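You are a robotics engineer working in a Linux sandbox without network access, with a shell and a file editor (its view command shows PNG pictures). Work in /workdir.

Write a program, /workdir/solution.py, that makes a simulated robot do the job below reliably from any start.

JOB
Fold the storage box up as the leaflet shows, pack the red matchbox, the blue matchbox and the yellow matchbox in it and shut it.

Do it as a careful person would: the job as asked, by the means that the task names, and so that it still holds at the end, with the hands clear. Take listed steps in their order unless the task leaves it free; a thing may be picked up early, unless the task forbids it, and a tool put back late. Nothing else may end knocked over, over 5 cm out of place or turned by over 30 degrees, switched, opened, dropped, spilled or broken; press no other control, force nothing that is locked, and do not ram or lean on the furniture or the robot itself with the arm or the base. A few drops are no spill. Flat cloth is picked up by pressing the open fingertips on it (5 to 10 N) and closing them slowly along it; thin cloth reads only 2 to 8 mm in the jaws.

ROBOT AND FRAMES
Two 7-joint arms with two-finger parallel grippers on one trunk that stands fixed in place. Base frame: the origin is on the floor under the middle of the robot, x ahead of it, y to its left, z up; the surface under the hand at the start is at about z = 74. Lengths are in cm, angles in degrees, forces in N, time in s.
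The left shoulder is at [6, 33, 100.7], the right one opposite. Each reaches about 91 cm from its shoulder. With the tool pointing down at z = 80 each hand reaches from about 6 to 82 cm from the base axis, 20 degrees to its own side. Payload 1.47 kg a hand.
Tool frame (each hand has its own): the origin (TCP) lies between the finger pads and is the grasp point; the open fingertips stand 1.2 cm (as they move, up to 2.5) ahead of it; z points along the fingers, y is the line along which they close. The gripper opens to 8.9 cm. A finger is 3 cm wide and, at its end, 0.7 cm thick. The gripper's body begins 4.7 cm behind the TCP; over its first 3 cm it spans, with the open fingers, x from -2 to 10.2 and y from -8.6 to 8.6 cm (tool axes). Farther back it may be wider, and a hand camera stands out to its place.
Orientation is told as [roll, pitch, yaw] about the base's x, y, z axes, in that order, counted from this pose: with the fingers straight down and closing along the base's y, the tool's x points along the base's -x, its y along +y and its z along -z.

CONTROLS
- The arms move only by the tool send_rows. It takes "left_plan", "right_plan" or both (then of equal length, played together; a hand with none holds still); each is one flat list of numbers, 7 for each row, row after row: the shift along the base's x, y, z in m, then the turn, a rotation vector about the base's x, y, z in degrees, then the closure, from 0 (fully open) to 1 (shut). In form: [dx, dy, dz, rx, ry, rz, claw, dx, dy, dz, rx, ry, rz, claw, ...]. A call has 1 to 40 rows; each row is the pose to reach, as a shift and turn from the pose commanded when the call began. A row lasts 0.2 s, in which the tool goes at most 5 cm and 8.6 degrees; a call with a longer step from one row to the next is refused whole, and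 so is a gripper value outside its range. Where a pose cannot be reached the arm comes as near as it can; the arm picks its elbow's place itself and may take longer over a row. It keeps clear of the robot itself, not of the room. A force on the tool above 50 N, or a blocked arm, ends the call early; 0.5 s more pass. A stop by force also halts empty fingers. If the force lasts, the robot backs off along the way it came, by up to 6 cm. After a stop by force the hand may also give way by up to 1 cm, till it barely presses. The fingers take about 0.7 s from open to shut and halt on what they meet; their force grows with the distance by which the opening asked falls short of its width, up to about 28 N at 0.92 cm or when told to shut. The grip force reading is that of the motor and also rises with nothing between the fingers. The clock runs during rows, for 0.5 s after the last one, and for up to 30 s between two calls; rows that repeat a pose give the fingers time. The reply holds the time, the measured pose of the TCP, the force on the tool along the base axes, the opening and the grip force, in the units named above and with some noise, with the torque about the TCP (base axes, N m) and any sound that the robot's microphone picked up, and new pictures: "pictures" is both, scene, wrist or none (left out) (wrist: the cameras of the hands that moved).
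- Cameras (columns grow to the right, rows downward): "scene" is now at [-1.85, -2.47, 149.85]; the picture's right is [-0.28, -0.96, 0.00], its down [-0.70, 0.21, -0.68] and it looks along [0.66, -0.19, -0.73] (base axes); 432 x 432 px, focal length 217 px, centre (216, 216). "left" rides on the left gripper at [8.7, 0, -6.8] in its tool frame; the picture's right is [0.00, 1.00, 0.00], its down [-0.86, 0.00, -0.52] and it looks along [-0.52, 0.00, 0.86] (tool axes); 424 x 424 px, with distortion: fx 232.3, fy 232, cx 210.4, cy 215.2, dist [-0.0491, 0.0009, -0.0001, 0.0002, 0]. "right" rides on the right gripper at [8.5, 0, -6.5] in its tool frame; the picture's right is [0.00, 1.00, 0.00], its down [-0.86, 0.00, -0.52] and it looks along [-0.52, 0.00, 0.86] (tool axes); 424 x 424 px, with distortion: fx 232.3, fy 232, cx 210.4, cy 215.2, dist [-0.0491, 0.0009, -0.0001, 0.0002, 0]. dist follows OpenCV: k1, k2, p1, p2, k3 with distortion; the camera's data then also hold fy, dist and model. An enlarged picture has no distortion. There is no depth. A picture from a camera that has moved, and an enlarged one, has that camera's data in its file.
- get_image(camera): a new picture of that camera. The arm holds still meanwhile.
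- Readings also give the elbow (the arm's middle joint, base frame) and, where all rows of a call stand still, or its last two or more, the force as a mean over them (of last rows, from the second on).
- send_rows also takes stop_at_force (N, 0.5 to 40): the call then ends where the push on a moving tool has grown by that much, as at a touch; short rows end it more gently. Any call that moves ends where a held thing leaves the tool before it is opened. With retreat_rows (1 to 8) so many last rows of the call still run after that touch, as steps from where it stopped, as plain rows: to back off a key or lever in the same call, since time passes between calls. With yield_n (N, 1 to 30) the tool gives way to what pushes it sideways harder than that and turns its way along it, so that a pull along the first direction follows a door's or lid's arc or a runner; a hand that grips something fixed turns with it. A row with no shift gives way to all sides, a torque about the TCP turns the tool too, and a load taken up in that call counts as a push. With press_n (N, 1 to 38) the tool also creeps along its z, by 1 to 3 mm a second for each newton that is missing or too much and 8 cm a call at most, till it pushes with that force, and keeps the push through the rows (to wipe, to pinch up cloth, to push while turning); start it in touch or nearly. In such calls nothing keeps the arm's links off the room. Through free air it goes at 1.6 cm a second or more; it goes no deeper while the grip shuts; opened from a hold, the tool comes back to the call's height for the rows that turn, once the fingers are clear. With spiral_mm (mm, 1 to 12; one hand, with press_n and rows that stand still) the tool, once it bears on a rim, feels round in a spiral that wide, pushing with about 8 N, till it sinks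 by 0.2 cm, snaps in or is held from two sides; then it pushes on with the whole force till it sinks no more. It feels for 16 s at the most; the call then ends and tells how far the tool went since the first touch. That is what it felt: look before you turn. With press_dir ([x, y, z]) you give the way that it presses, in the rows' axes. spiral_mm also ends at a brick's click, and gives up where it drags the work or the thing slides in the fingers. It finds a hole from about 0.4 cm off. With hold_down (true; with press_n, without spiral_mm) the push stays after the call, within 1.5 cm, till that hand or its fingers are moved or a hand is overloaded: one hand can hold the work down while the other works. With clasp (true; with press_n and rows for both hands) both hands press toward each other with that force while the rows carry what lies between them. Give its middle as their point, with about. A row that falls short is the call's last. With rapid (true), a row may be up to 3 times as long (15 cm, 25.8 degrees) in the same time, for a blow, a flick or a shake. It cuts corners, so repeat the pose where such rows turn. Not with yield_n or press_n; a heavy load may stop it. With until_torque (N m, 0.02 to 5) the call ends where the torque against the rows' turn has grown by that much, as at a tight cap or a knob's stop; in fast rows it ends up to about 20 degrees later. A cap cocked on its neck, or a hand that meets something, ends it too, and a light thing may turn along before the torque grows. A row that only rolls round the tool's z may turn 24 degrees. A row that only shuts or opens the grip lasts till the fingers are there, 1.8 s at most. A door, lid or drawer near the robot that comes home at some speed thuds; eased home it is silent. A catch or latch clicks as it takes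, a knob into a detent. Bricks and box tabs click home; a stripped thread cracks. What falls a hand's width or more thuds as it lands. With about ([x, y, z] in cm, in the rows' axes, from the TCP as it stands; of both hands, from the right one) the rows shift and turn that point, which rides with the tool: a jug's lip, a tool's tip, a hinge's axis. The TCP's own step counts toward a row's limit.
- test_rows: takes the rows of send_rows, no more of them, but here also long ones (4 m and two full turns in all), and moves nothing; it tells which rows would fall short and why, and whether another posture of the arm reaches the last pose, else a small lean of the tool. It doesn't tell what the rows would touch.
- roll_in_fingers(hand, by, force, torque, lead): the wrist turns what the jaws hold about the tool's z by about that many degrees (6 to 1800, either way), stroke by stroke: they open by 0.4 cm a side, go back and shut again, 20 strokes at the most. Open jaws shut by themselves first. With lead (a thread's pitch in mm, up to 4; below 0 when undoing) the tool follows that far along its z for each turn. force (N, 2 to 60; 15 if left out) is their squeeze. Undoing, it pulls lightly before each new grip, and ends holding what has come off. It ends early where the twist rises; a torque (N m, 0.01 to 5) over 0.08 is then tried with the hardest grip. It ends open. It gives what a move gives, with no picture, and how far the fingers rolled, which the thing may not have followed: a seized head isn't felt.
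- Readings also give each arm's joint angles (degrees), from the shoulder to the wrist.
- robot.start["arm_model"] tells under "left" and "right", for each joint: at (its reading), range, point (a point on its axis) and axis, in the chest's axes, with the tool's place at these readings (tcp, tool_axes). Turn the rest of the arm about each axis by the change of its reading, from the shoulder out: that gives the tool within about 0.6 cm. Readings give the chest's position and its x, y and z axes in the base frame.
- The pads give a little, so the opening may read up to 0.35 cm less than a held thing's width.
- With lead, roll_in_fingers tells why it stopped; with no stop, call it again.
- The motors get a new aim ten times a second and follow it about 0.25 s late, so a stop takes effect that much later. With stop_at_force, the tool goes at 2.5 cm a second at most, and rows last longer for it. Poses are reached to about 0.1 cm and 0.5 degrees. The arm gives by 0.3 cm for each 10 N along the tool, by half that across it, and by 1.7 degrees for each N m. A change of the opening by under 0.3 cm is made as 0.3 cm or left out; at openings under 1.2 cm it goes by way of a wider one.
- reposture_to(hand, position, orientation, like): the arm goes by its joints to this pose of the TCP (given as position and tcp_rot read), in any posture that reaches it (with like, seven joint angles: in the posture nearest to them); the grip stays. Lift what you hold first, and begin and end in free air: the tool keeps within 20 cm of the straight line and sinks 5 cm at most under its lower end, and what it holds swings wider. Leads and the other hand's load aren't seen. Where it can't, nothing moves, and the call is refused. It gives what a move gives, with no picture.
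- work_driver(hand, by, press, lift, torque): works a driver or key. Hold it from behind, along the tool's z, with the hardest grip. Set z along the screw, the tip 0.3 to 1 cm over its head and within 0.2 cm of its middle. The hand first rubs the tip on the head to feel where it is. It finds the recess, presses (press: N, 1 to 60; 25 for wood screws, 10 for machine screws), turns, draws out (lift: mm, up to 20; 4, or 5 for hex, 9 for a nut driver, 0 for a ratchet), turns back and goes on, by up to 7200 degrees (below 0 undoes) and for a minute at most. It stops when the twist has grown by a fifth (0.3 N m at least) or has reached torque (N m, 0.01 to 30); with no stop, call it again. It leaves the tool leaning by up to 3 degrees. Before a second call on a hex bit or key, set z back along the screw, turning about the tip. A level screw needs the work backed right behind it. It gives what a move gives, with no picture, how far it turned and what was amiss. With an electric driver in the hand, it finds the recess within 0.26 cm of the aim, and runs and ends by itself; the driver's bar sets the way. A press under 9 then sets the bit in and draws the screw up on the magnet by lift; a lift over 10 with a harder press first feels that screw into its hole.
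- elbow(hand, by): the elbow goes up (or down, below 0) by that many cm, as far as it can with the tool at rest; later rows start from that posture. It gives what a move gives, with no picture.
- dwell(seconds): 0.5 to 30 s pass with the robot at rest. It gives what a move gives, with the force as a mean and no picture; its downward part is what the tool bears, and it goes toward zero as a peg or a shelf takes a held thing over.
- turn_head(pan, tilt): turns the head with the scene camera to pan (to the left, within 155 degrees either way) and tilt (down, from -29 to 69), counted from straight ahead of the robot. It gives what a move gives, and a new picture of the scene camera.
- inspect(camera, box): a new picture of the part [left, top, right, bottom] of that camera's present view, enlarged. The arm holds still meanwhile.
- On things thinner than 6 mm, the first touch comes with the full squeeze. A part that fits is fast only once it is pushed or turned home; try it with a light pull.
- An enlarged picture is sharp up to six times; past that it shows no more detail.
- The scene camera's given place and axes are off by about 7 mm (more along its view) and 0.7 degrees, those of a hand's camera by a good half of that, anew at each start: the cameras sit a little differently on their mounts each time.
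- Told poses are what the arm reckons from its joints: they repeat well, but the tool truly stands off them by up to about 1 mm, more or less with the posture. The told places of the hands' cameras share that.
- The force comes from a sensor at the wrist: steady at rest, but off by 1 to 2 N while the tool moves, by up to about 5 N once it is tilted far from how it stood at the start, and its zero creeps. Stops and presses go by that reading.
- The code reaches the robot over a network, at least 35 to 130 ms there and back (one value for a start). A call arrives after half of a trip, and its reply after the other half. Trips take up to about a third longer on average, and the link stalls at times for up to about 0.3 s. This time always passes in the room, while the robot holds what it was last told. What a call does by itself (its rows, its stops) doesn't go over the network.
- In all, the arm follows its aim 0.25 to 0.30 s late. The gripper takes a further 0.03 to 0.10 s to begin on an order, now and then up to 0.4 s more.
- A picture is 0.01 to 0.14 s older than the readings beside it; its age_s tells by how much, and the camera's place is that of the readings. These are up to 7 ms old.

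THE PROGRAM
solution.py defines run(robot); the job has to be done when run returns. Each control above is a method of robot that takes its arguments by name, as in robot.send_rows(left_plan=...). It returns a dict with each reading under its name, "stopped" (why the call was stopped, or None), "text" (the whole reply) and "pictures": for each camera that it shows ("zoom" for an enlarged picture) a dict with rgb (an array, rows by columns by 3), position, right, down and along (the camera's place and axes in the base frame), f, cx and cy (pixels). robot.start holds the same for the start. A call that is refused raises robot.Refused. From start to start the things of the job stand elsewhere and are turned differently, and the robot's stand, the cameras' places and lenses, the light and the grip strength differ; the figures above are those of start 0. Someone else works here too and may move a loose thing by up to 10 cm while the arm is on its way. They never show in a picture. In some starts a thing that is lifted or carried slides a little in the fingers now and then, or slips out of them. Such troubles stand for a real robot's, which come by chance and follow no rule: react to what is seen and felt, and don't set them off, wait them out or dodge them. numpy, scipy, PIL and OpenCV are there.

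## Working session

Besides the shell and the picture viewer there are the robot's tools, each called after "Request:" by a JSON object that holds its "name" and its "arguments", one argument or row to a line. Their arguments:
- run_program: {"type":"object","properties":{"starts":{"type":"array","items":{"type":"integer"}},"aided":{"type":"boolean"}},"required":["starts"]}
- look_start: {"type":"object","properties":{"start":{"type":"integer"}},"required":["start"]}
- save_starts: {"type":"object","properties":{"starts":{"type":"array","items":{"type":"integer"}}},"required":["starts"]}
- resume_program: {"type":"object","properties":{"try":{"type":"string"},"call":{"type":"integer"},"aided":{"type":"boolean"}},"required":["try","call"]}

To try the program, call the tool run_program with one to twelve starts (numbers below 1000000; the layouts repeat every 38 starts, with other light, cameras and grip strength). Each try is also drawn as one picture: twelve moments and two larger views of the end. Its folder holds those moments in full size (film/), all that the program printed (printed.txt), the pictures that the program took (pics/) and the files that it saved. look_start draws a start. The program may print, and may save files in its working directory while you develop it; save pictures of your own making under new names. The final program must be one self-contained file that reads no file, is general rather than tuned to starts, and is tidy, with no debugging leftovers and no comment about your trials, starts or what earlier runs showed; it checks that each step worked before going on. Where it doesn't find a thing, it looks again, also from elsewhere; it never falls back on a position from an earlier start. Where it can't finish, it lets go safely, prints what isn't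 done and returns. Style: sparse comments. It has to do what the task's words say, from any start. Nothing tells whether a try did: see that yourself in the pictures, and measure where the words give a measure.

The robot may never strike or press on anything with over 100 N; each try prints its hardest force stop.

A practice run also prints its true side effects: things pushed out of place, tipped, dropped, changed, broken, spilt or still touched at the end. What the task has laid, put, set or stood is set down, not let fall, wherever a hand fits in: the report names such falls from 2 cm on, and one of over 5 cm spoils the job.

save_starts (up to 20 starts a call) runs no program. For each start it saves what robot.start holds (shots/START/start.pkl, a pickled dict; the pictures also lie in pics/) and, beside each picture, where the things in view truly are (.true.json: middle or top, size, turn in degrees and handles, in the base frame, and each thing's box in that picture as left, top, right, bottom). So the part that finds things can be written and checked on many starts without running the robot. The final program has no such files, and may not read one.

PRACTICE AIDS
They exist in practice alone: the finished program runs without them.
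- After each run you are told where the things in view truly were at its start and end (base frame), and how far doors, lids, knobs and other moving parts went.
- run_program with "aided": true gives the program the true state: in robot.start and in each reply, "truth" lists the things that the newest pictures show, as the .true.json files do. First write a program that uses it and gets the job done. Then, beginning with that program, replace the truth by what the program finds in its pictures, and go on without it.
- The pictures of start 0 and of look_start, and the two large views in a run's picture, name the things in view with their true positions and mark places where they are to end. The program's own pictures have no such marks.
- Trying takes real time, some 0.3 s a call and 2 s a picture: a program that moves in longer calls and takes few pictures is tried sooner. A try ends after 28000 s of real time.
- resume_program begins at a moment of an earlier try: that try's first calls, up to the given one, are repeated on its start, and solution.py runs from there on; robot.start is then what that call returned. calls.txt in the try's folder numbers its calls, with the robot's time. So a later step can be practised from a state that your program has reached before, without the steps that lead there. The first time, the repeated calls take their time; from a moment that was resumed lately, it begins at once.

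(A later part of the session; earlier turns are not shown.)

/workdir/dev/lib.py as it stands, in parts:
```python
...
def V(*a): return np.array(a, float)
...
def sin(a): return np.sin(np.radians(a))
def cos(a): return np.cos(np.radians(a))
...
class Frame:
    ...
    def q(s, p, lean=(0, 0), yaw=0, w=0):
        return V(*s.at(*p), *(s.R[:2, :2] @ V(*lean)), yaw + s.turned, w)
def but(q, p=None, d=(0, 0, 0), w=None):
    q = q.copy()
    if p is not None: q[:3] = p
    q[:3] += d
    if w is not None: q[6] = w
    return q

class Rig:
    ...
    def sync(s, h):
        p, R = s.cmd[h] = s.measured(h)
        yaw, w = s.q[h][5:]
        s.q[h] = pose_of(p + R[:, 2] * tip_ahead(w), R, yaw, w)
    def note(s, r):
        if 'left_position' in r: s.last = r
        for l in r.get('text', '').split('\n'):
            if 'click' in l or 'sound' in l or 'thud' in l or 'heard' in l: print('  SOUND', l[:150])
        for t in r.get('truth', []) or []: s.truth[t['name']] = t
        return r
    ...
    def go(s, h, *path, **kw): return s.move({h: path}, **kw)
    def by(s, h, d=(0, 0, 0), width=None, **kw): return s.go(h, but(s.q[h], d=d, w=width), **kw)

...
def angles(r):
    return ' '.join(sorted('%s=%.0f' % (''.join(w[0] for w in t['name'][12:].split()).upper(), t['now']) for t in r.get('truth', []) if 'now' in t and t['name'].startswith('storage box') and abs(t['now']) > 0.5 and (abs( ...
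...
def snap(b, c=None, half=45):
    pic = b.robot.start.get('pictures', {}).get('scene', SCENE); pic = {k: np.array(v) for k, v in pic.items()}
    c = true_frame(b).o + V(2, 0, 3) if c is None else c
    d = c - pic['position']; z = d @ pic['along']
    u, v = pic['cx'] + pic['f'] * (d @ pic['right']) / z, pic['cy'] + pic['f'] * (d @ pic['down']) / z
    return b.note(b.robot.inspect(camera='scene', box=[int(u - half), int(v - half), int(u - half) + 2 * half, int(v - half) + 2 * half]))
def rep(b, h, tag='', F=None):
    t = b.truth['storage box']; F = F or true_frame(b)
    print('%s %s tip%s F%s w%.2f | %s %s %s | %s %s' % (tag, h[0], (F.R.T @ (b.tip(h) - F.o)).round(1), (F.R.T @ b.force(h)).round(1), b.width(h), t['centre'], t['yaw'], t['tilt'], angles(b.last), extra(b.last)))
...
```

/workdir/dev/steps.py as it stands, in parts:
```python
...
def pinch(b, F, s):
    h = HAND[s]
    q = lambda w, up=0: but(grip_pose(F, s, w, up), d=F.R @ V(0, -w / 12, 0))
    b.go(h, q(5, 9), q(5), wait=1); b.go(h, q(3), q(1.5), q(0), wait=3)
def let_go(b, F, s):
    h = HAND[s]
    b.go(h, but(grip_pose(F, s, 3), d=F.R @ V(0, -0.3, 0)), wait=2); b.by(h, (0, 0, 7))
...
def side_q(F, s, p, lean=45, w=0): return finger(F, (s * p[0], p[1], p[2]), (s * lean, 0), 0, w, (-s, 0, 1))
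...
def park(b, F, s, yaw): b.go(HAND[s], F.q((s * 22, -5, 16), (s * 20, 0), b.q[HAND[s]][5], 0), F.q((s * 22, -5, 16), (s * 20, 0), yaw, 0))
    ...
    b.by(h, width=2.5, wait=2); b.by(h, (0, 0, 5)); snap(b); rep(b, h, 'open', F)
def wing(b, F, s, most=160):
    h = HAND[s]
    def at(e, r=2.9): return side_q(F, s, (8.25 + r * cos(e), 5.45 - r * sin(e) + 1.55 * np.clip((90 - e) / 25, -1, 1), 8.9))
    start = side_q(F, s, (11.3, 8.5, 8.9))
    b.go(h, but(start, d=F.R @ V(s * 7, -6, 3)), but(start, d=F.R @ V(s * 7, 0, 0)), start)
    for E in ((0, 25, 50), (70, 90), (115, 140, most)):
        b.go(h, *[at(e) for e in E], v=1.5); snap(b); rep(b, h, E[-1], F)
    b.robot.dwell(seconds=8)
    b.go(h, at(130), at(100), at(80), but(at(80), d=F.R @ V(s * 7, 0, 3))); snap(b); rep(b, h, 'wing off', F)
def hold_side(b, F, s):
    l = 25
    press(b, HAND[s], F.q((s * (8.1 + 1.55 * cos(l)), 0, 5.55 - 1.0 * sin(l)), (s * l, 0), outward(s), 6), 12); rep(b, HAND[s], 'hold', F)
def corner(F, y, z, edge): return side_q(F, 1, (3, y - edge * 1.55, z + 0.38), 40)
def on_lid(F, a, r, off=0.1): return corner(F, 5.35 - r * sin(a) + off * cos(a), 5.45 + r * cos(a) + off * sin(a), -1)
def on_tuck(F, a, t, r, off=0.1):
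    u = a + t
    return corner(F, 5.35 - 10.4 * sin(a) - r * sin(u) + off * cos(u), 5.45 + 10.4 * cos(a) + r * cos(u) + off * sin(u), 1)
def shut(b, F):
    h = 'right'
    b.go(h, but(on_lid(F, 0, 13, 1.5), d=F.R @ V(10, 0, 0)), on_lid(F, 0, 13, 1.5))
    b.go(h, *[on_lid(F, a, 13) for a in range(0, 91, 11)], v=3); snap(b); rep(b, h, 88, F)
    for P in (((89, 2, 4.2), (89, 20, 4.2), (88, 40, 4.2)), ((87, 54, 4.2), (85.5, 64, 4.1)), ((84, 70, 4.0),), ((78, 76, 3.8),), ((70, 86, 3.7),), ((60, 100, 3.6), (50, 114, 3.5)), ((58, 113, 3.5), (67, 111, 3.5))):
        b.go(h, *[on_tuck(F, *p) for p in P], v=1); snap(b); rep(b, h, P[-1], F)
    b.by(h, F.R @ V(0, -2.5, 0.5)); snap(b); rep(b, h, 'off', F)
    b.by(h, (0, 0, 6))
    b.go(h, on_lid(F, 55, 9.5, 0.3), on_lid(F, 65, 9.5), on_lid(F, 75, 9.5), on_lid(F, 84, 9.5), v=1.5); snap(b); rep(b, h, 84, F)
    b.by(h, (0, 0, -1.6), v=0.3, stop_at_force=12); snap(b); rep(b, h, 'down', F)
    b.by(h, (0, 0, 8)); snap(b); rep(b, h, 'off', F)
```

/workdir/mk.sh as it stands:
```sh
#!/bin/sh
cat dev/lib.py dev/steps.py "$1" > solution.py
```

Request:
{"name": "resume_program", "arguments": {
  "try": "031_start0",
  "call": 214,
  "aided": true
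}}

```text
start 0: the program ran to its end; ended at 389 s after 31 calls; force stops 0; side effects: none; picture: runs/034_start0/film.png
truly, at the start (base frame, cm): storage box middle [48.3, -33.9, 74.1], turned -85.0 degrees; red matchbox middle [58.5, -11.3, 74.8], turned -7.0 degrees; storage box inside top [48.7, -33.9, 74.2], turned -85.0 degrees; blue matchbox middle [66.4, -51.8, 74.8], turned -1.0 degrees; yellow matchbox middle [74.0, -3.6, 74.8], turned -108.0 degrees; short paste brush middle [59.4, 1.5, 83.6], turned -90.0 degrees; yellow little drawer middle [51.0, 10.5, 79.2], turned 0.0 degrees; glue pot middle [58.5, 1.5, 77.3], turned -90.0 degrees; red little drawer middle [64.5, 10.0, 79.2], turned -86.0 degrees; storage box right wall top middle [49.5, -48.1, 74.1], turned to 0.0 degrees (shut 90.0, open 0.0); storage box right front ear middle [41.4, -45.2, 74.1], turned to -0.0 degrees (shut 90.0, open 0.0); storage box right inner wall middle [49.8, -51.0, 74.1], turned to 0.0 degrees (shut 90.0, open 0.0); storage box right outer wall middle [49.3, -45.2, 74.1], turned to -0.0 degrees (shut 90.0, open 0.0); storage box right back ear middle [57.1, -43.9, 74.1], turned to 0.0 degrees (shut 90.0, open 0.0); storage box front wall middle [40.3, -34.6, 74.1], turned to 0.0 degrees (shut 90.0, open 0.0); storage box left inner wall middle [46.9, -16.9, 74.1], turned to 0.0 degrees (shut 90.0, open 0.0)
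truly, at the end (base frame, cm): storage box middle [43.4, -26.2, 74.1], turned -91.0 degrees; red matchbox middle [58.5, -11.3, 74.8], turned -7.0 degrees; blue matchbox middle [66.4, -51.8, 74.8], turned -1.0 degrees; yellow matchbox middle [74.0, -3.6, 74.8], turned -108.0 degrees; storage box tuck flap middle [37.9, -26.1, 86.2], turned to 19.3 degrees (shut 90.0, open 0.0); storage box lid middle [44.4, -26.2, 82.5], turned to 53.9 degrees (shut 90.0, open 0.0); storage box right lid wing middle [43.0, -33.9, 81.0], turned to 91.0 degrees (shut 90.0, open 0.0); storage box right wall top middle [43.3, -34.6, 79.5], turned to 89.3 degrees (shut 90.0, open 0.0); storage box left lid wing middle [43.3, -18.5, 81.0], turned to 89.8 degrees (shut 90.0, open 0.0); storage box left wall top middle [43.6, -17.8, 79.5], turned to 88.2 degrees (shut 90.0, open 0.0); storage box right front ear middle [40.3, -34.5, 76.6], turned to 89.5 degrees (shut 90.0, open 0.0); storage box right inner wall middle [43.3, -34.3, 76.9], turned to 90.0 degrees (shut 90.0, open 0.0); storage box front wall middle [38.1, -26.1, 76.8], turned to 90.9 degrees (shut 90.0, open 0.0); storage box right outer wall middle [43.3, -34.8, 76.8], turned to 89.5 degrees (shut 90.0, open 0.0); storage box left outer wall middle [43.6, -17.6, 76.8], turned to 89.5 degrees (shut 90.0, open 0.0); storage box left inner wall middle [43.6, -18.1, 76.9], turned to 91.0 degrees (shut 90.0, open 0.0)
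truly, parts that move: storage box right wall top turns from 90 (shut) to 0 (open) degrees: 0 at the start, 0 to 89.3 on the way, 89.3 at the end; storage box right front ear turns from 90 (shut) to 0 (open) degrees: -0 at the start, -0 to 89.5 on the way, 89.5 at the end; storage box right inner wall turns from 90 (shut) to 0 (open) degrees: 0 at the start, 0 to 90 on the way, 90 at the end; storage box right outer wall turns from 90 (shut) to 0 (open) degrees: -0 at the start, -0 to 89.5 on the way, 89.5 at the end; storage box right back ear turns from 90 (shut) to 0 (open) degrees: 0 at the start, 0 to 89.5 on the way, 89.5 at the end; storage box front wall turns from 90 (shut) to 0 (open) degrees: 0 at the start, 0 to 91.4 on the way, 90.9 at the end; storage box left inner wall turns from 90 (shut) to 0 (open) degrees: 0 at the start, 0 to 91 on the way, 91 at the end; storage box left wall top turns from 90 (shut) to 0 (open) degrees: 88.2 at the start, 88.2 to 88.2 on the way, 88.2 at the end
88 r tip[ 3.2 -6.1  6.5] F[-0.5 -0.   0.7] w0.00 | [43.1, -26.1, 74.1] -93.0 0 | L=86 TF=2 
(88, 40, 4.2) r tip[  3.  -10.    3.7] F[ 0.9 -2.1  2.2] w0.00 | [43.1, -26.1, 74.1] -93.0 0 | L=87 TF=37 
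(85.5, 64, 4.1) r tip[ 2.9 -8.8  3.1] F[ 0.3 -2.8  0.8] w0.00 | [43.2, -26.2, 74.1] -92.0 0 | L=87 TF=54 
(84, 70, 4.0) r tip[ 2.9 -8.5  3.3] F[ 0.1 -2.4  0.4] w0.00 | [43.3, -26.2, 74.1] -92.0 0 | L=87 TF=54 
(78, 76, 3.8) r tip[ 3.  -8.   4.7] F[-0.3 -1.   0.8] w0.00 | [43.4, -26.2, 74.1] -91.0 0 | L=88 TF=38 
(70, 86, 3.7) r tip[ 3.  -7.6  6. ] F[0.3 0.1 0.6] w0.00 | [43.4, -26.2, 74.1] -91.0 0 | L=85 TF=29 
(50, 114, 3.5) r tip[ 3.1 -5.2  9.2] F[ 0.  -0.1  0.4] w0.00 | [43.4, -26.2, 74.1] -91.0 0 | L=71 TF=26 
(67, 111, 3.5) r tip[ 3.  -6.   6.3] F[-0.3 -0.   0.9] w0.00 | [43.4, -26.2, 74.1] -91.0 0 | L=87 TF=26 
off r tip[ 3.1 -8.4  6.9] F[-0.1  0.2  0.6] w0.00 | [43.4, -26.2, 74.1] -91.0 0 | L=80 TF=26 
84 r tip[ 3.  -2.5  6.9] F[-0.2  0.1  0.9] w0.00 | [43.4, -26.2, 74.1] -91.0 0 | L=83 TF=26 
down r tip[ 3.  -2.5  6. ] F[0.2 0.6 2.8] w0.00 | [43.4, -26.2, 74.1] -91.0 0 | L=88 TF=19 stopped in row 6 (right hand): touch
off r tip[ 3.  -2.5 13.9] F[ 0.1  0.3 -0.1] w0.00 | [43.4, -26.2, 74.1] -91.0 0 | BW=91 L=54 TF=19 
  STOP stopped in row 3 (left hand): the held thing left the tool; the commanded pose is now the measured one
L=54 TF=19
```

```bash
cd /workdir && cut -c1-60 runs/031_start0/calls.txt | sed -n 176,192p | tr '\n' ';'
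python3 - <<'EOF'
s=open('dev/steps.py').read()
s=s.replace("1.55 * np.clip((90 - e) / 25, -1, 1), 8.9))","1.55 * np.clip((90 - e) / 25, -1, 1), 8.9), lean)").replace("def wing(b, F, s, most=160):","def wing(b, F, s, most=162, lean=55):").replace("start = side_q(F, s, (11.3, 8.5, 8.9))","start = side_q(F, s, (11.3, 8.5, 8.9), lean)")
s=s.replace("for E in ((0, 25, 50), (70, 90), (115, 140, most)):","for E in ((0, 25, 50, 70, 90, 115, 140, most),):")
s=s[:s.index("def shut")]+'''def lid_grip(F, w, up=0): return F.q((-8.0 - up * sin(27), 5.35, 12.4 + up * cos(27)), (-27, 0), 270, w)
def crease_tuck(b, F, most=118):
    h = 'right'
    def at(t, off=0.1): return corner(F, 5.35 - 3.6 * sin(t) + off * cos(t), 15.85 + 3.6 * cos(t) + off * sin(t), np.clip((t - 90) / 12, -1, 1))
    b.go(h, but(at(0, 1.5), d=F.R @ V(14, -5, 0)), but(at(0, 1.5), d=F.R @ V(10, 0, 0)), at(0, 1.5))
    b.go(h, *[at(t) for t in (0, 25, 50, 78, 90, 102, most)], v=1.5, wait=3); snap(b); rep(b, h, 'tuck', F)
    b.go(h, at(100), at(80), at(45), but(at(45), d=F.R @ V(10, 0, 2))); snap(b); rep(b, h, 'off', F)
def shut(b, F):
    h = 'right'
    b.go(h, but(on_lid(F, 0, 9, 1.5), d=F.R @ V(12, 0, 0)), on_lid(F, 0, 9, 1.5))
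    b.go(h, *[on_lid(F, a, 9) for a in range(0, 61, 12)], v=3); snap(b); rep(b, h, 60, F)
    b.go(h, on_lid(F, 65, 9.5), on_tuck(F, 65, 40, 3.6), v=1.5); snap(b); rep(b, h, 65, F)
    for P in (((70, 60, 3.8),), ((70, 75, 3.8),), ((65, 88, 3.7),), ((58, 100, 3.6), (50, 113, 3.5)), ((58, 113, 3.5), (67, 111, 3.5))):
        b.go(h, *[on_tuck(F, *p) for p in P], v=1); snap(b); rep(b, h, P[-1], F)
    b.by(h, F.R @ V(0, -2.5, 0.5)); snap(b); rep(b, h, 'off', F)
    b.by(h, (0, 0, 6))
    b.go(h, on_lid(F, 55, 9.5, 0.3), on_lid(F, 65, 9.5), on_lid(F, 75, 9.5), on_lid(F, 84, 9.5), v=1.5); snap(b); rep(b, h, 84, F)
    b.by(h, (0, 0, -1.6), v=0.3, stop_at_force=12); snap(b); rep(b, h, 'down', F)
    b.by(h, (0, 0, 8)); snap(b); rep(b, h, 'off', F)
'''
open('dev/steps.py','w').write(s)
EOF
cat > dev/e23.py <<'EOF'
def run(robot):
    b = Rig(robot); F = Frame(43.0, -26.1, -3)
    b.q['left'][5:] = 0, 0; b.sync('left'); b.q['right'][5:] = 90, 0; b.sync('right')
    park(b, F, -1, 270)
    b.go('left', lid_grip(F, 4, 9), lid_grip(F, 4), wait=1); b.by('left', width=0, wait=4); rep(b, 'left', 'lid', F)
    let_go(b, F, 1); park(b, F, 1, 0)
    wing(b, F, 1); crease_tuck(b, F)
    park(b, F, 1, 90); pinch(b, F, 1); rep(b, 'right', 'pinch', F)
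    b.by('left', width=4, wait=2); b.go('left', lid_grip(F, 4, 9)); park(b, F, -1, 0)
    wing(b, F, -1)
    park(b, F, -1, 270); hold_side(b, F, -1)
    let_go(b, F, 1); park(b, F, 1, 0); snap(b)
    shut(b, F)
    b.by('left', (0, 5, 10)); robot.dwell(seconds=20); snap(b); print(angles(b.note(robot.get_image(camera='left'))))
EOF
./mk.sh dev/e23.py
```

```text
176 275.9 s inspect;177 277.4 s send_rows;178 279.4 s send_rows;179 280.8 s send_rows;180 281.8 s send_rows;181 281.9 s inspect;182 283.1 s send_rows;183 285.7 s send_rows;184 285.8 s inspect;185 287.4 s send_rows;186 287.5 s inspect;187 290.3 s send_rows;188 291.7 s send_rows;189 291.8 s inspect;190 293.0 s send_rows;191 293.1 s inspect;192 295.4 s send_rows;
```

Request:
{"name": "resume_program", "arguments": {
  "try": "031_start0",
  "call": 185,
  "aided": true
}}

```text
start 0: the program ran to its end; ended at 438 s after 69 calls; force stops 0; side effects: none; picture: runs/035_start0/film.png
truly, at the start (base frame, cm): storage box middle [48.3, -33.9, 74.1], turned -85.0 degrees; red matchbox middle [58.5, -11.3, 74.8], turned -7.0 degrees; storage box inside top [48.7, -33.9, 74.2], turned -85.0 degrees; blue matchbox middle [66.4, -51.8, 74.8], turned -1.0 degrees; yellow matchbox middle [74.0, -3.6, 74.8], turned -108.0 degrees; short paste brush middle [59.4, 1.5, 83.6], turned -90.0 degrees; yellow little drawer middle [51.0, 10.5, 79.2], turned 0.0 degrees; glue pot middle [58.5, 1.5, 77.3], turned -90.0 degrees; red little drawer middle [64.5, 10.0, 79.2], turned -86.0 degrees; storage box right wall top middle [49.5, -48.1, 74.1], turned to 0.0 degrees (shut 90.0, open 0.0); storage box right front ear middle [41.4, -45.2, 74.1], turned to -0.0 degrees (shut 90.0, open 0.0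); storage box right inner wall middle [49.8, -51.0, 74.1], turned to 0.0 degrees (shut 90.0, open 0.0); storage box right outer wall middle [49.3, -45.2, 74.1], turned to -0.0 degrees (shut 90.0, open 0.0); storage box right back ear middle [57.1, -43.9, 74.1], turned to 0.0 degrees (shut 90.0, open 0.0); storage box front wall middle [40.3, -34.6, 74.1], turned to 0.0 degrees (shut 90.0, open 0.0); storage box left inner wall middle [46.9, -16.9, 74.1], turned to 0.0 degrees (shut 90.0, open 0.0)
truly, at the end (base frame, cm): storage box middle [43.9, -26.4, 74.1], turned -88.0 degrees; red matchbox middle [58.5, -11.3, 74.8], turned -7.0 degrees; storage box inside top [44.3, -26.3, 74.2], turned -88.0 degrees; blue matchbox middle [66.4, -51.8, 74.8], turned -1.0 degrees; storage box tuck flap middle [44.0, -26.4, 90.2], turned to 56.7 degrees (shut 90.0, open 0.0); storage box right lid wing middle [46.2, -33.9, 84.1], turned to 92.6 degrees (shut 90.0, open 0.0); storage box lid middle [47.8, -26.2, 84.5], turned to 17.8 degrees (shut 90.0, open 0.0); storage box left lid wing middle [45.5, -18.6, 84.1], turned to 92.0 degrees (shut 90.0, open 0.0); storage box right wall top middle [44.3, -34.7, 79.5], turned to 89.2 degrees (shut 90.0, open 0.0); storage box front wall middle [38.6, -26.6, 76.8], turned to 89.4 degrees (shut 90.0, open 0.0); storage box right front ear middle [41.2, -34.8, 76.7], turned to 89.5 degrees (shut 90.0, open 0.0); storage box left wall top middle [43.6, -18.0, 79.5], turned to 88.2 degrees (shut 90.0, open 0.0); storage box right inner wall middle [44.3, -34.4, 76.9], turned to 90.0 degrees (shut 90.0, open 0.0); storage box right outer wall middle [44.3, -35.0, 76.8], turned to 89.5 degrees (shut 90.0, open 0.0); storage box left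 outer wall middle [43.6, -17.8, 76.8], turned to 89.5 degrees (shut 90.0, open 0.0); storage box back wall middle [49.3, -26.1, 76.8], turned to 89.2 degrees (shut 90.0, open 0.0)
truly, parts that move: storage box right wall top turns from 90 (shut) to 0 (open) degrees: 0 at the start, 0 to 89.5 on the way, 89.2 at the end; storage box right front ear turns from 90 (shut) to 0 (open) degrees: -0 at the start, -0 to 89.5 on the way, 89.5 at the end; storage box right inner wall turns from 90 (shut) to 0 (open) degrees: 0 at the start, 0 to 90.1 on the way, 90 at the end; storage box right outer wall turns from 90 (shut) to 0 (open) degrees: -0 at the start, -0 to 89.5 on the way, 89.5 at the end; storage box right back ear turns from 90 (shut) to 0 (open) degrees: 0 at the start, 0 to 0 on the way, 0 at the end; storage box front wall turns from 90 (shut) to 0 (open) degrees: 0 at the start, 0 to 90 on the way, 89.4 at the end; storage box left inner wall turns from 90 (shut) to 0 (open) degrees: 0 at the start, 0 to 107.9 on the way, 91 at the end; storage box left lid wing turns from 90 (shut) to 0 (open) degrees: -0.5 at the start, -1.2 to 155.2 on the way, 92 at the end
lid l tip[-8.   5.3 12.4] F[ 0.2 -1.1  0.6] w0.20 | [43.1, -26.1, 74.2] -93.0 1 | BW=90 L=-1 
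162 r tip[5.5 3.  8.8] F[ 0.8 -0.3  0. ] w0.00 | [43.3, -26.1, 74.2] -92.0 1 | BW=90 LLW=-1 RLW=156 
wing off r tip[15.7  3.2 11.9] F[0.1 0.3 0.1] w0.00 | [43.1, -26.0, 74.2] -93.0 1 | RLW=93 
tuck r tip[ 3.1  0.5 14.7] F[0.1 0.3 1.6] w0.00 | [43.0, -25.9, 74.2] -94.0 0 | LLW=1 RLW=93 TF=117 
off r tip[13.   4.4 20.8] F[-0.3  0.2  0.3] w0.00 | [43.1, -26.1, 74.2] -93.0 0 | BW=90 RLW=93 TF=61 
pinch r tip[ 3.8 -5.4  2. ] F[-0.   0.3  0.3] w0.20 | [43.0, -26.0, 74.2] -93.0 0 | BW=90 RLW=93 TF=62 
162 l tip[-5.5  2.9  8.9] F[-0.2 -1.1  1.3] w0.00 | [43.0, -26.0, 74.2] -93.0 1 | L=-2 LLW=155 
wing off l tip[-15.8   3.2  11.9] F[ 0.5 -0.7  1.1] w0.00 | [42.9, -25.9, 74.2] -93.0 0 | BW=89 L=-1 RLW=93 
hold l tip[-9.4  0.1  5.2] F[-1.8 -3.  11.8] w6.16 | [42.9, -26.0, 74.1] -93.0 0 | BW=89 
60 r tip[ 3.  -0.9 10.4] F[0.5 0.5 1.1] w0.00 | [43.0, -26.1, 74.1] -93.0 0 | L=58 TF=62 
65 r tip[ 3.  -9.2  9.3] F[-0.2  0.3  0.5] w0.00 | [43.0, -26.1, 74.1] -93.0 0 | L=54 TF=64 
(70, 60, 3.8) r tip[ 2.9 -8.9  7. ] F[-0.3  0.3  0.1] w0.00 | [43.0, -26.1, 74.1] -93.0 0 | TF=63 
(70, 75, 3.8) r tip[ 2.9 -8.3  6.3] F[-0.2  0.5  0.2] w0.00 | [43.0, -26.1, 74.1] -93.0 0 | TF=63 
(65, 88, 3.7) r tip[ 3.  -7.4  6.9] F[0.1 0.3 0.1] w0.00 | [43.0, -26.1, 74.1] -93.0 0 | TF=63 
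(50, 113, 3.5) r tip[ 3.  -5.3  9.1] F[-0.2  0.1  0.3] w0.00 | [43.0, -26.1, 74.1] -93.0 0 | TF=62 
(67, 111, 3.5) r tip[ 2.9 -6.   6.3] F[ 0.4 -0.1  0.8] w0.00 | [43.0, -26.1, 74.1] -93.0 0 | TF=84 
off r tip[ 3.  -8.5  6.8] F[-0.   0.2  0.2] w0.00 | [43.0, -26.1, 74.1] -93.0 0 | TF=63 
84 r tip[ 3.1 -2.5  7. ] F[ 1.7 -1.7  2.7] w0.00 | [43.1, -26.1, 74.1] -93.0 0 | RLW=93 
down r tip[ 3.2 -2.5  5.4] F[ 3.5 -1.5  2.2] w0.00 | [43.9, -26.4, 74.2] -88.0 1 | RLW=97 
off r tip[ 3.  -2.5 13.3] F[-0.3  0.2  0.1] w0.00 | [43.9, -26.4, 74.1] -88.0 0 | BW=89 L=18 RLW=93 TF=57 
  STOP stopped in row 3 (left hand): the held thing left the tool; the commanded pose is now the measured one
BW=89 L=18 RLW=93 TF=57
```

```bash
cd /workdir && cut -c1-60 runs/035_start0/calls.txt | sed -n 214,232p | tr '\n' ';'
python3 - <<'EOF'
s=open('dev/steps.py').read()
s=s[:s.index("def shut")]+'''def shut(b, F):
    h = 'right'
    def at(a, t, up=0): return but(on_tuck(F, a, t, 3.3), d=(0, 0, up + 1.65 * max(cos(a + t), 0)))
    b.go(h, but(at(0, 61, 2), d=F.R @ V(12, 0, 0)), at(0, 61, 2))
    for P in (((0, 61), (5, 78), (12, 86)), ((30, 92), (45, 102)), ((54, 113),), ((61, 113), (68, 111))):
        b.go(h, *[at(*p) for p in P], v=1.5); snap(b); rep(b, h, P[-1], F)
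    b.by(h, F.R @ V(0, -2.0, 0.5)); snap(b); rep(b, h, 'off', F)
    b.by(h, (0, 0, 6))
    b.go(h, on_lid(F, 60, 9.5, 0.3), on_lid(F, 65, 9.5), on_lid(F, 75, 9.5), on_lid(F, 84, 9.5), v=1.5); snap(b); rep(b, h, 84, F)
    b.by(h, (0, 0, -1.6), v=0.3, stop_at_force=12); snap(b); rep(b, h, 'down', F)
    b.by(h, (0, 0, 8)); snap(b); rep(b, h, 'off', F)
'''
open('dev/steps.py','w').write(s)
EOF
cat > dev/e24.py <<'EOF'
def run(robot):
    b = Rig(robot); F = Frame(43.0, -26.1, -3)
    b.q['left'][5:] = 270, 6; b.sync('left'); b.q['right'][5:] = 0, 0; b.sync('right')
    shut(b, F)
    b.by('left', (0, 5, 10)); robot.dwell(seconds=30); snap(b); print(angles(b.note(robot.get_image(camera='left'))))
EOF
./mk.sh dev/e24.py
```

```text
214 371.1 s send_rows;215 371.1 s inspect;216 379.8 s send_rows;217 380.8 s send_rows;218 382.6 s send_rows;219 384.2 s send_rows;220 385.4 s send_rows;221 386.9 s send_rows;222 388.0 s send_rows;223 392.2 s send_rows;224 392.3 s inspect;225 395.1 s send_rows;226 397.8 s send_rows;227 397.8 s inspect;228 399.7 s send_rows;229 399.7 s inspect;230 401.0 s send_rows;231 401.0 s inspect;232 401.9 s send_rows;
```

Request:
{"name": "resume_program", "arguments": {
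  "try": "035_start0",
  "call": 223,
  "aided": true
}}

```text
start 0: the program ran to its end; ended at 440 s after 23 calls; force stops 0; side effects: none; picture: runs/036_start0/film.png
truly, at the start (base frame, cm): storage box middle [48.3, -33.9, 74.1], turned -85.0 degrees; red matchbox middle [58.5, -11.3, 74.8], turned -7.0 degrees; storage box inside top [48.7, -33.9, 74.2], turned -85.0 degrees; blue matchbox middle [66.4, -51.8, 74.8], turned -1.0 degrees; yellow matchbox middle [74.0, -3.6, 74.8], turned -108.0 degrees; short paste brush middle [59.4, 1.5, 83.6], turned -90.0 degrees; yellow little drawer middle [51.0, 10.5, 79.2], turned 0.0 degrees; glue pot middle [58.5, 1.5, 77.3], turned -90.0 degrees; red little drawer middle [64.5, 10.0, 79.2], turned -86.0 degrees; storage box right wall top middle [49.5, -48.1, 74.1], turned to 0.0 degrees (shut 90.0, open 0.0); storage box right front ear middle [41.4, -45.2, 74.1], turned to -0.0 degrees (shut 90.0, open 0.0); storage box right inner wall middle [49.8, -51.0, 74.1], turned to 0.0 degrees (shut 90.0, open 0.0); storage box right outer wall middle [49.3, -45.2, 74.1], turned to -0.0 degrees (shut 90.0, open 0.0); storage box right back ear middle [57.1, -43.9, 74.1], turned to 0.0 degrees (shut 90.0, open 0.0); storage box front wall middle [40.3, -34.6, 74.1], turned to 0.0 degrees (shut 90.0, open 0.0); storage box left inner wall middle [46.9, -16.9, 74.1], turned to 0.0 degrees (shut 90.0, open 0.0)
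truly, at the end (base frame, cm): storage box middle [43.0, -26.1, 74.1], turned -93.0 degrees; red matchbox middle [58.5, -11.3, 74.8], turned -7.0 degrees; storage box inside top [43.4, -26.1, 74.2], turned -93.0 degrees; blue matchbox middle [66.4, -51.8, 74.8], turned -1.0 degrees; storage box tuck flap middle [46.2, -26.3, 91.1], turned to 62.5 degrees (shut 90.0, open 0.0); storage box right lid wing middle [45.9, -33.9, 84.9], turned to 92.5 degrees (shut 90.0, open 0.0); storage box lid middle [48.3, -26.4, 84.7], turned to -1.3 degrees (shut 90.0, open 0.0); storage box left lid wing middle [46.8, -18.6, 84.9], turned to 92.0 degrees (shut 90.0, open 0.0); storage box right wall top middle [42.5, -34.5, 79.5], turned to 89.3 degrees (shut 90.0, open 0.0); storage box right inner wall middle [42.5, -34.2, 76.9], turned to 90.0 degrees (shut 90.0, open 0.0); storage box right front ear middle [39.5, -34.3, 76.6], turned to 89.5 degrees (shut 90.0, open 0.0); storage box right outer wall middle [42.5, -34.7, 76.8], turned to 89.5 degrees (shut 90.0, open 0.0); storage box left wall top middle [43.5, -17.7, 79.5], turned to 88.2 degrees (shut 90.0, open 0.0); storage box front wall middle [37.7, -25.8, 76.8], turned to 90.0 degrees (shut 90.0, open 0.0); storage box back wall middle [48.3, -26.4, 76.8], turned to 90.9 degrees (shut 90.0, open 0.0); storage box left outer wall middle [43.5, -17.5, 76.8], turned to 89.5 degrees (shut 90.0, open 0.0)
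truly, parts that move: storage box right wall top turns from 90 (shut) to 0 (open) degrees: 0 at the start, 0 to 89.4 on the way, 89.3 at the end; storage box right front ear turns from 90 (shut) to 0 (open) degrees: -0 at the start, -0 to 89.5 on the way, 89.5 at the end; storage box right inner wall turns from 90 (shut) to 0 (open) degrees: 0 at the start, 0 to 90 on the way, 90 at the end; storage box right outer wall turns from 90 (shut) to 0 (open) degrees: -0 at the start, -0 to 89.5 on the way, 89.5 at the end; storage box right back ear turns from 90 (shut) to 0 (open) degrees: 0 at the start, 0 to 0 on the way, 0 at the end; storage box front wall turns from 90 (shut) to 0 (open) degrees: 0 at the start, 0 to 90 on the way, 90 at the end; storage box left inner wall turns from 90 (shut) to 0 (open) degrees: 0 at the start, 0 to 91.1 on the way, 91 at the end; storage box left lid wing turns from 90 (shut) to 0 (open) degrees: -0.5 at the start, -1.2 to 155.2 on the way, 92 at the end
(12, 86) r tip[ 3.  -1.6 15.7] F[-0.5  0.4  0.7] w0.00 | [43.0, -26.1, 74.1] -93.0 0 | BW=90 L=8 TF=90 
(45, 102) r tip[ 3.  -5.4 10.4] F[-0.3  0.2  0.2] w0.00 | [43.0, -26.1, 74.1] -93.0 0 | TF=63 
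(54, 113) r tip[ 2.9 -5.4  8.7] F[-0.   0.2  0.5] w0.00 | [43.0, -26.1, 74.1] -93.0 0 |  
(68, 111) r tip[ 3.  -6.   6.5] F[-0.1  0.2  0.5] w0.00 | [43.0, -26.1, 74.1] -93.0 0 |  
off r tip[ 3.  -8.   6.9] F[-0.4  0.4  0.2] w0.00 | [43.0, -26.1, 74.1] -93.0 0 |  
84 r tip[ 3.  -2.5  6.9] F[-0.3 -0.   0.1] w0.00 | [43.0, -26.1, 74.1] -93.0 0 |  
down r tip[ 3.  -2.6  5.3] F[-0.2  0.3  0.4] w0.00 | [43.0, -26.1, 74.1] -93.0 0 |  
off r tip[ 2.9 -2.5 13.3] F[-0.4  0.3  0.4] w0.00 | [43.0, -26.1, 74.1] -93.0 0 | BW=91 L=-1 TF=62 
  STOP stopped in row 3 (left hand): the held thing left the tool; the commanded pose is now the measured one
BW=91 L=-1 TF=62
```

```bash
cd /workdir && python3 - <<'EOF'
s=open('dev/steps.py').read()
a=s.index("    def at(a, t, up=0): return but(on_tuck"); z=s.index("    b.by(h, F.R @ V(0, -2.0, 0.5))")
s=s[:a]+'''    b.go(h, but(on_lid(F, 0, 9.5, 1.5), d=F.R @ V(12, 0, 0)), on_lid(F, 0, 9.5, 1.5))
    b.go(h, *[on_lid(F, a, 9.5) for a in (0, 15, 30, 45)], on_lid(F, 50, 10.4), on_tuck(F, 50, 62, 0), v=2.5); snap(b); rep(b, h, 50, F)
    for P in (((52, 64, 1.5), (55, 70, 3.1)), ((55, 88, 3.2),), ((52, 102, 3.2), (52, 114, 3.2)), ((60, 113, 3.2), (69, 111, 3.2))):
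        b.go(h, *[on_tuck(F, *p) for p in P], v=1.5); snap(b); rep(b, h, P[-1], F)
'''+s[z:]
open('dev/steps.py','w').write(s)
EOF
./mk.sh dev/e24.py
```

```text
(no output)
```

Request:
{"name": "resume_program", "arguments": {
  "try": "035_start0",
  "call": 223,
  "aided": true
}}

```text
start 0: the program ran to its end; ended at 443 s after 26 calls; force stops 0; side effects: keepsake flap is still touched; picture: runs/037_start0/film.png
truly, at the start (base frame, cm): storage box middle [48.3, -33.9, 74.1], turned -85.0 degrees; red matchbox middle [58.5, -11.3, 74.8], turned -7.0 degrees; storage box inside top [48.7, -33.9, 74.2], turned -85.0 degrees; blue matchbox middle [66.4, -51.8, 74.8], turned -1.0 degrees; yellow matchbox middle [74.0, -3.6, 74.8], turned -108.0 degrees; short paste brush middle [59.4, 1.5, 83.6], turned -90.0 degrees; yellow little drawer middle [51.0, 10.5, 79.2], turned 0.0 degrees; glue pot middle [58.5, 1.5, 77.3], turned -90.0 degrees; red little drawer middle [64.5, 10.0, 79.2], turned -86.0 degrees; storage box right wall top middle [49.5, -48.1, 74.1], turned to 0.0 degrees (shut 90.0, open 0.0); storage box right front ear middle [41.4, -45.2, 74.1], turned to -0.0 degrees (shut 90.0, open 0.0); storage box right inner wall middle [49.8, -51.0, 74.1], turned to 0.0 degrees (shut 90.0, open 0.0); storage box right outer wall middle [49.3, -45.2, 74.1], turned to -0.0 degrees (shut 90.0, open 0.0); storage box right back ear middle [57.1, -43.9, 74.1], turned to 0.0 degrees (shut 90.0, open 0.0); storage box front wall middle [40.3, -34.6, 74.1], turned to 0.0 degrees (shut 90.0, open 0.0); storage box left inner wall middle [46.9, -16.9, 74.1], turned to 0.0 degrees (shut 90.0, open 0.0)
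truly, at the end (base frame, cm): storage box middle [43.9, -26.3, 74.1], turned -88.0 degrees; red matchbox middle [58.5, -11.3, 74.8], turned -7.0 degrees; storage box inside top [44.3, -26.3, 74.2], turned -88.0 degrees; blue matchbox middle [66.4, -51.8, 74.8], turned -1.0 degrees; storage box tuck flap middle [43.9, -26.3, 90.2], turned to 55.0 degrees (shut 90.0, open 0.0); storage box right lid wing middle [46.1, -33.9, 84.0], turned to 92.6 degrees (shut 90.0, open 0.0); storage box lid middle [47.7, -26.2, 84.5], turned to 18.5 degrees (shut 90.0, open 0.0); storage box left lid wing middle [45.5, -18.6, 84.0], turned to 91.9 degrees (shut 90.0, open 0.0); storage box right wall top middle [44.2, -34.7, 79.5], turned to 89.2 degrees (shut 90.0, open 0.0); storage box front wall middle [38.5, -26.5, 76.8], turned to 89.6 degrees (shut 90.0, open 0.0); storage box right front ear middle [41.2, -34.8, 76.7], turned to 89.5 degrees (shut 90.0, open 0.0); storage box left wall top middle [43.6, -18.0, 79.5], turned to 88.2 degrees (shut 90.0, open 0.0); storage box right inner wall middle [44.2, -34.4, 76.9], turned to 90.0 degrees (shut 90.0, open 0.0); storage box right outer wall middle [44.3, -34.9, 76.8], turned to 89.5 degrees (shut 90.0, open 0.0); storage box left outer wall middle [43.6, -17.7, 76.8], turned to 89.5 degrees (shut 90.0, open 0.0); storage box back wall middle [49.3, -26.1, 76.8], turned to 89.2 degrees (shut 90.0, open 0.0)
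truly, parts that move: storage box right wall top turns from 90 (shut) to 0 (open) degrees: 0 at the start, 0 to 89.3 on the way, 89.2 at the end; storage box right front ear turns from 90 (shut) to 0 (open) degrees: -0 at the start, -0 to 89.5 on the way, 89.5 at the end; storage box right inner wall turns from 90 (shut) to 0 (open) degrees: 0 at the start, 0 to 90 on the way, 90 at the end; storage box right outer wall turns from 90 (shut) to 0 (open) degrees: -0 at the start, -0 to 89.5 on the way, 89.5 at the end; storage box right back ear turns from 90 (shut) to 0 (open) degrees: 0 at the start, 0 to 89.5 on the way, 89.5 at the end; storage box front wall turns from 90 (shut) to 0 (open) degrees: 0 at the start, 0 to 90 on the way, 89.6 at the end; storage box left inner wall turns from 90 (shut) to 0 (open) degrees: 0 at the start, 0 to 91 on the way, 91 at the end; storage box left wall top turns from 90 (shut) to 0 (open) degrees: 88.2 at the start, 88.2 to 88.2 on the way, 88.2 at the end
50 r tip[ 3.  -4.2 12.7] F[0.2 0.5 1.2] w0.00 | [43.0, -26.1, 74.1] -93.0 0 | BW=91 L=48 TF=62 
(55, 70, 3.1) r tip[ 3.  -7.4 10.1] F[-0.2 -0.   1. ] w0.00 | [43.0, -26.1, 74.1] -93.0 0 | BW=91 L=55 TF=68 
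(55, 88, 3.2) r tip[ 3.  -6.7  9.3] F[ 0.4 -0.6  1.2] w0.00 | [43.0, -26.1, 74.1] -93.0 0 | L=55 TF=89 
(52, 114, 3.2) r tip[ 3.  -5.3  9.2] F[-0.7 -1.5  1.6] w0.00 | [43.0, -26.1, 74.1] -93.0 0 | L=53 TF=115 
(69, 111, 3.2) r tip[ 3.  -6.   6.4] F[ 0.6 -0.2  0.5] w0.00 | [43.0, -26.1, 74.1] -93.0 0 | TF=83 
off r tip[ 3.  -8.   6.8] F[-0.1  0.3  0.1] w0.00 | [43.0, -26.1, 74.1] -93.0 0 | TF=63 
84 r tip[ 3.1 -2.5  6.9] F[ 2.  -1.2  2. ] w0.00 | [43.1, -26.1, 74.1] -92.0 0 | RLW=93 TF=107 
down r tip[ 3.2 -2.5  5.4] F[ 3.4 -1.6  2.5] w0.00 | [43.9, -26.3, 74.1] -88.0 0 | RLW=97 TF=111 
off r tip[ 2.9 -2.5 13.3] F[-0.2 -0.   0. ] w0.00 | [43.9, -26.3, 74.1] -88.0 0 | BW=89 L=18 RLW=93 TF=57 
  STOP stopped in row 3 (left hand): the held thing left the tool; the commanded pose is now the measured one
BW=89 L=18 RLW=93 TF=55
```

```bash
cd /workdir && python3 - <<'EOF'
s=open('dev/steps.py').read()
a=s.index("    b.go(h, *[on_lid(F, a, 9.5) for a in (0, 15"); z=s.index("    b.by(h, F.R @ V(0, -2.0, 0.5))")
s=s[:a]+'''    b.go(h, *[on_lid(F, a, 9.5) for a in (0, 15, 30, 45, 60, 72, 84)], v=2.5, wait=5); snap(b); rep(b, h, 84, F)
    b.go(h, on_lid(F, 72, 9.5), on_lid(F, 58, 10.4), on_tuck(F, 58, 62, 0), v=2.5); snap(b); rep(b, h, 58, F)
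    for P in (((60, 63, 1.5), (62, 67, 2.9)), ((60, 85, 3.0),), ((55, 100, 3.0), (54, 112, 3.0)), ((61, 112, 3.0),), ((69, 109, 3.0),)):
        b.go(h, *[on_tuck(F, *p) for p in P], v=1.5); snap(b); rep(b, h, P[-1], F)
'''+s[z:]
open('dev/steps.py','w').write(s)
EOF
./mk.sh dev/e24.py
```

```text
(no output)
```

Request:
{"name": "resume_program", "arguments": {
  "try": "035_start0",
  "call": 223,
  "aided": true
}}

```text
start 0: the program ran to its end; ended at 444 s after 29 calls; force stops 0; side effects: none; picture: runs/038_start0/film.png
truly, at the start (base frame, cm): storage box middle [48.3, -33.9, 74.1], turned -85.0 degrees; red matchbox middle [58.5, -11.3, 74.8], turned -7.0 degrees; storage box inside top [48.7, -33.9, 74.2], turned -85.0 degrees; blue matchbox middle [66.4, -51.8, 74.8], turned -1.0 degrees; yellow matchbox middle [74.0, -3.6, 74.8], turned -108.0 degrees; short paste brush middle [59.4, 1.5, 83.6], turned -90.0 degrees; yellow little drawer middle [51.0, 10.5, 79.2], turned 0.0 degrees; glue pot middle [58.5, 1.5, 77.3], turned -90.0 degrees; red little drawer middle [64.5, 10.0, 79.2], turned -86.0 degrees; storage box right wall top middle [49.5, -48.1, 74.1], turned to 0.0 degrees (shut 90.0, open 0.0); storage box right front ear middle [41.4, -45.2, 74.1], turned to -0.0 degrees (shut 90.0, open 0.0); storage box right inner wall middle [49.8, -51.0, 74.1], turned to 0.0 degrees (shut 90.0, open 0.0); storage box right outer wall middle [49.3, -45.2, 74.1], turned to -0.0 degrees (shut 90.0, open 0.0); storage box right back ear middle [57.1, -43.9, 74.1], turned to 0.0 degrees (shut 90.0, open 0.0); storage box front wall middle [40.3, -34.6, 74.1], turned to 0.0 degrees (shut 90.0, open 0.0); storage box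 left inner wall middle [46.9, -16.9, 74.1], turned to 0.0 degrees (shut 90.0, open 0.0)
truly, at the end (base frame, cm): storage box middle [43.0, -26.1, 74.1], turned -93.0 degrees; red matchbox middle [58.5, -11.3, 74.8], turned -7.0 degrees; blue matchbox middle [66.4, -51.8, 74.8], turned -1.0 degrees; yellow matchbox middle [74.0, -3.6, 74.8], turned -108.0 degrees; storage box right wall top middle [42.5, -34.5, 79.5], turned to 89.2 degrees (shut 90.0, open 0.0); storage box lid middle [43.1, -26.1, 79.3], turned to 91.5 degrees (shut 90.0, open 0.0); storage box right lid wing middle [42.5, -33.8, 77.3], turned to 92.5 degrees (shut 90.0, open 0.0); storage box right inner wall middle [42.6, -34.2, 76.9], turned to 90.0 degrees (shut 90.0, open 0.0); storage box right front ear middle [39.5, -34.3, 76.7], turned to 89.5 degrees (shut 90.0, open 0.0); storage box right outer wall middle [42.5, -34.7, 76.8], turned to 89.5 degrees (shut 90.0, open 0.0); storage box left wall top middle [43.5, -17.7, 79.5], turned to 88.2 degrees (shut 90.0, open 0.0); storage box front wall middle [37.7, -25.8, 76.8], turned to 89.7 degrees (shut 90.0, open 0.0); storage box tuck flap middle [37.9, -25.8, 76.7], turned to 88.0 degrees (shut 90.0, open 0.0); storage box back wall middle [48.3, -26.4, 76.8], turned to 90.8 degrees (shut 90.0, open 0.0); storage box left outer wall middle [43.5, -17.5, 76.8], turned to 89.5 degrees (shut 90.0, open 0.0); storage box left lid wing middle [43.4, -18.4, 77.3], turned to 92.0 degrees (shut 90.0, open 0.0)
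truly, parts that move: storage box right wall top turns from 90 (shut) to 0 (open) degrees: 0 at the start, 0 to 89.3 on the way, 89.2 at the end; storage box right front ear turns from 90 (shut) to 0 (open) degrees: -0 at the start, -0 to 89.5 on the way, 89.5 at the end; storage box right inner wall turns from 90 (shut) to 0 (open) degrees: 0 at the start, 0 to 90 on the way, 90 at the end; storage box right outer wall turns from 90 (shut) to 0 (open) degrees: -0 at the start, -0 to 89.5 on the way, 89.5 at the end; storage box right back ear turns from 90 (shut) to 0 (open) degrees: 0 at the start, 0 to 89.5 on the way, 89.5 at the end; storage box front wall turns from 90 (shut) to 0 (open) degrees: 0 at the start, 0 to 90 on the way, 89.7 at the end; storage box left inner wall turns from 90 (shut) to 0 (open) degrees: 0 at the start, 0 to 91 on the way, 91 at the end; storage box left wall top turns from 90 (shut) to 0 (open) degrees: 88.2 at the start, 88.2 to 88.2 on the way, 88.2 at the end
84 r tip[ 3.  -2.5  6.9] F[0.1 0.1 1.1] w0.00 | [43.0, -26.1, 74.1] -93.0 0 | L=82 TF=62 
58 r tip[ 3.  -5.1 11.5] F[0.1 0.2 0.5] w0.00 | [43.0, -26.1, 74.1] -93.0 0 | L=56 TF=62 
(62, 67, 2.9) r tip[ 3.  -7.7  8.9] F[-0.1  0.1  0.7] w0.00 | [43.0, -26.1, 74.1] -93.0 0 | L=63 TF=62 
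(60, 85, 3.0) r tip[ 2.9 -7.   8.6] F[-0.2 -0.8  0.8] w0.00 | [43.0, -26.1, 74.1] -93.0 0 | L=62 TF=83 
(54, 112, 3.0) r tip[ 3.  -5.4  9.1] F[ 0.5 -1.8  1.4] w0.00 | [43.0, -26.1, 74.1] -93.0 0 | L=58 TF=111 
(61, 112, 3.0) r tip[ 3.  -5.8  7.9] F[-0.5 -1.6  0.8] w0.00 | [43.0, -26.1, 74.1] -93.0 0 | L=65 TF=110 
(69, 109, 3.0) r tip[ 3.  -6.1  6.6] F[-0.  -1.3  0.7] w0.00 | [43.0, -26.1, 74.1] -93.0 0 | L=72 TF=107 
off r tip[ 3.  -8.1  7. ] F[-0.2  0.2  0. ] w0.00 | [43.0, -26.1, 74.1] -93.0 0 | L=71 TF=101 
84 r tip[ 2.9 -2.5  6.9] F[-0.1  0.6  0.6] w0.00 | [43.0, -26.1, 74.1] -93.0 0 | L=83 TF=95 
down r tip[ 3.  -2.6  5.5] F[-0.4 -1.5  5.8] w0.00 | [43.0, -26.1, 74.1] -93.0 0 | L=92 TF=88 
off r tip[ 3.  -2.6 13.3] F[-0.4 -0.   0.1] w0.00 | [43.0, -26.1, 74.1] -93.0 0 | BW=91 L=92 TF=88 
  STOP stopped in row 3 (left hand): the held thing left the tool; the commanded pose is now the measured one
BW=91 L=92 TF=88
```

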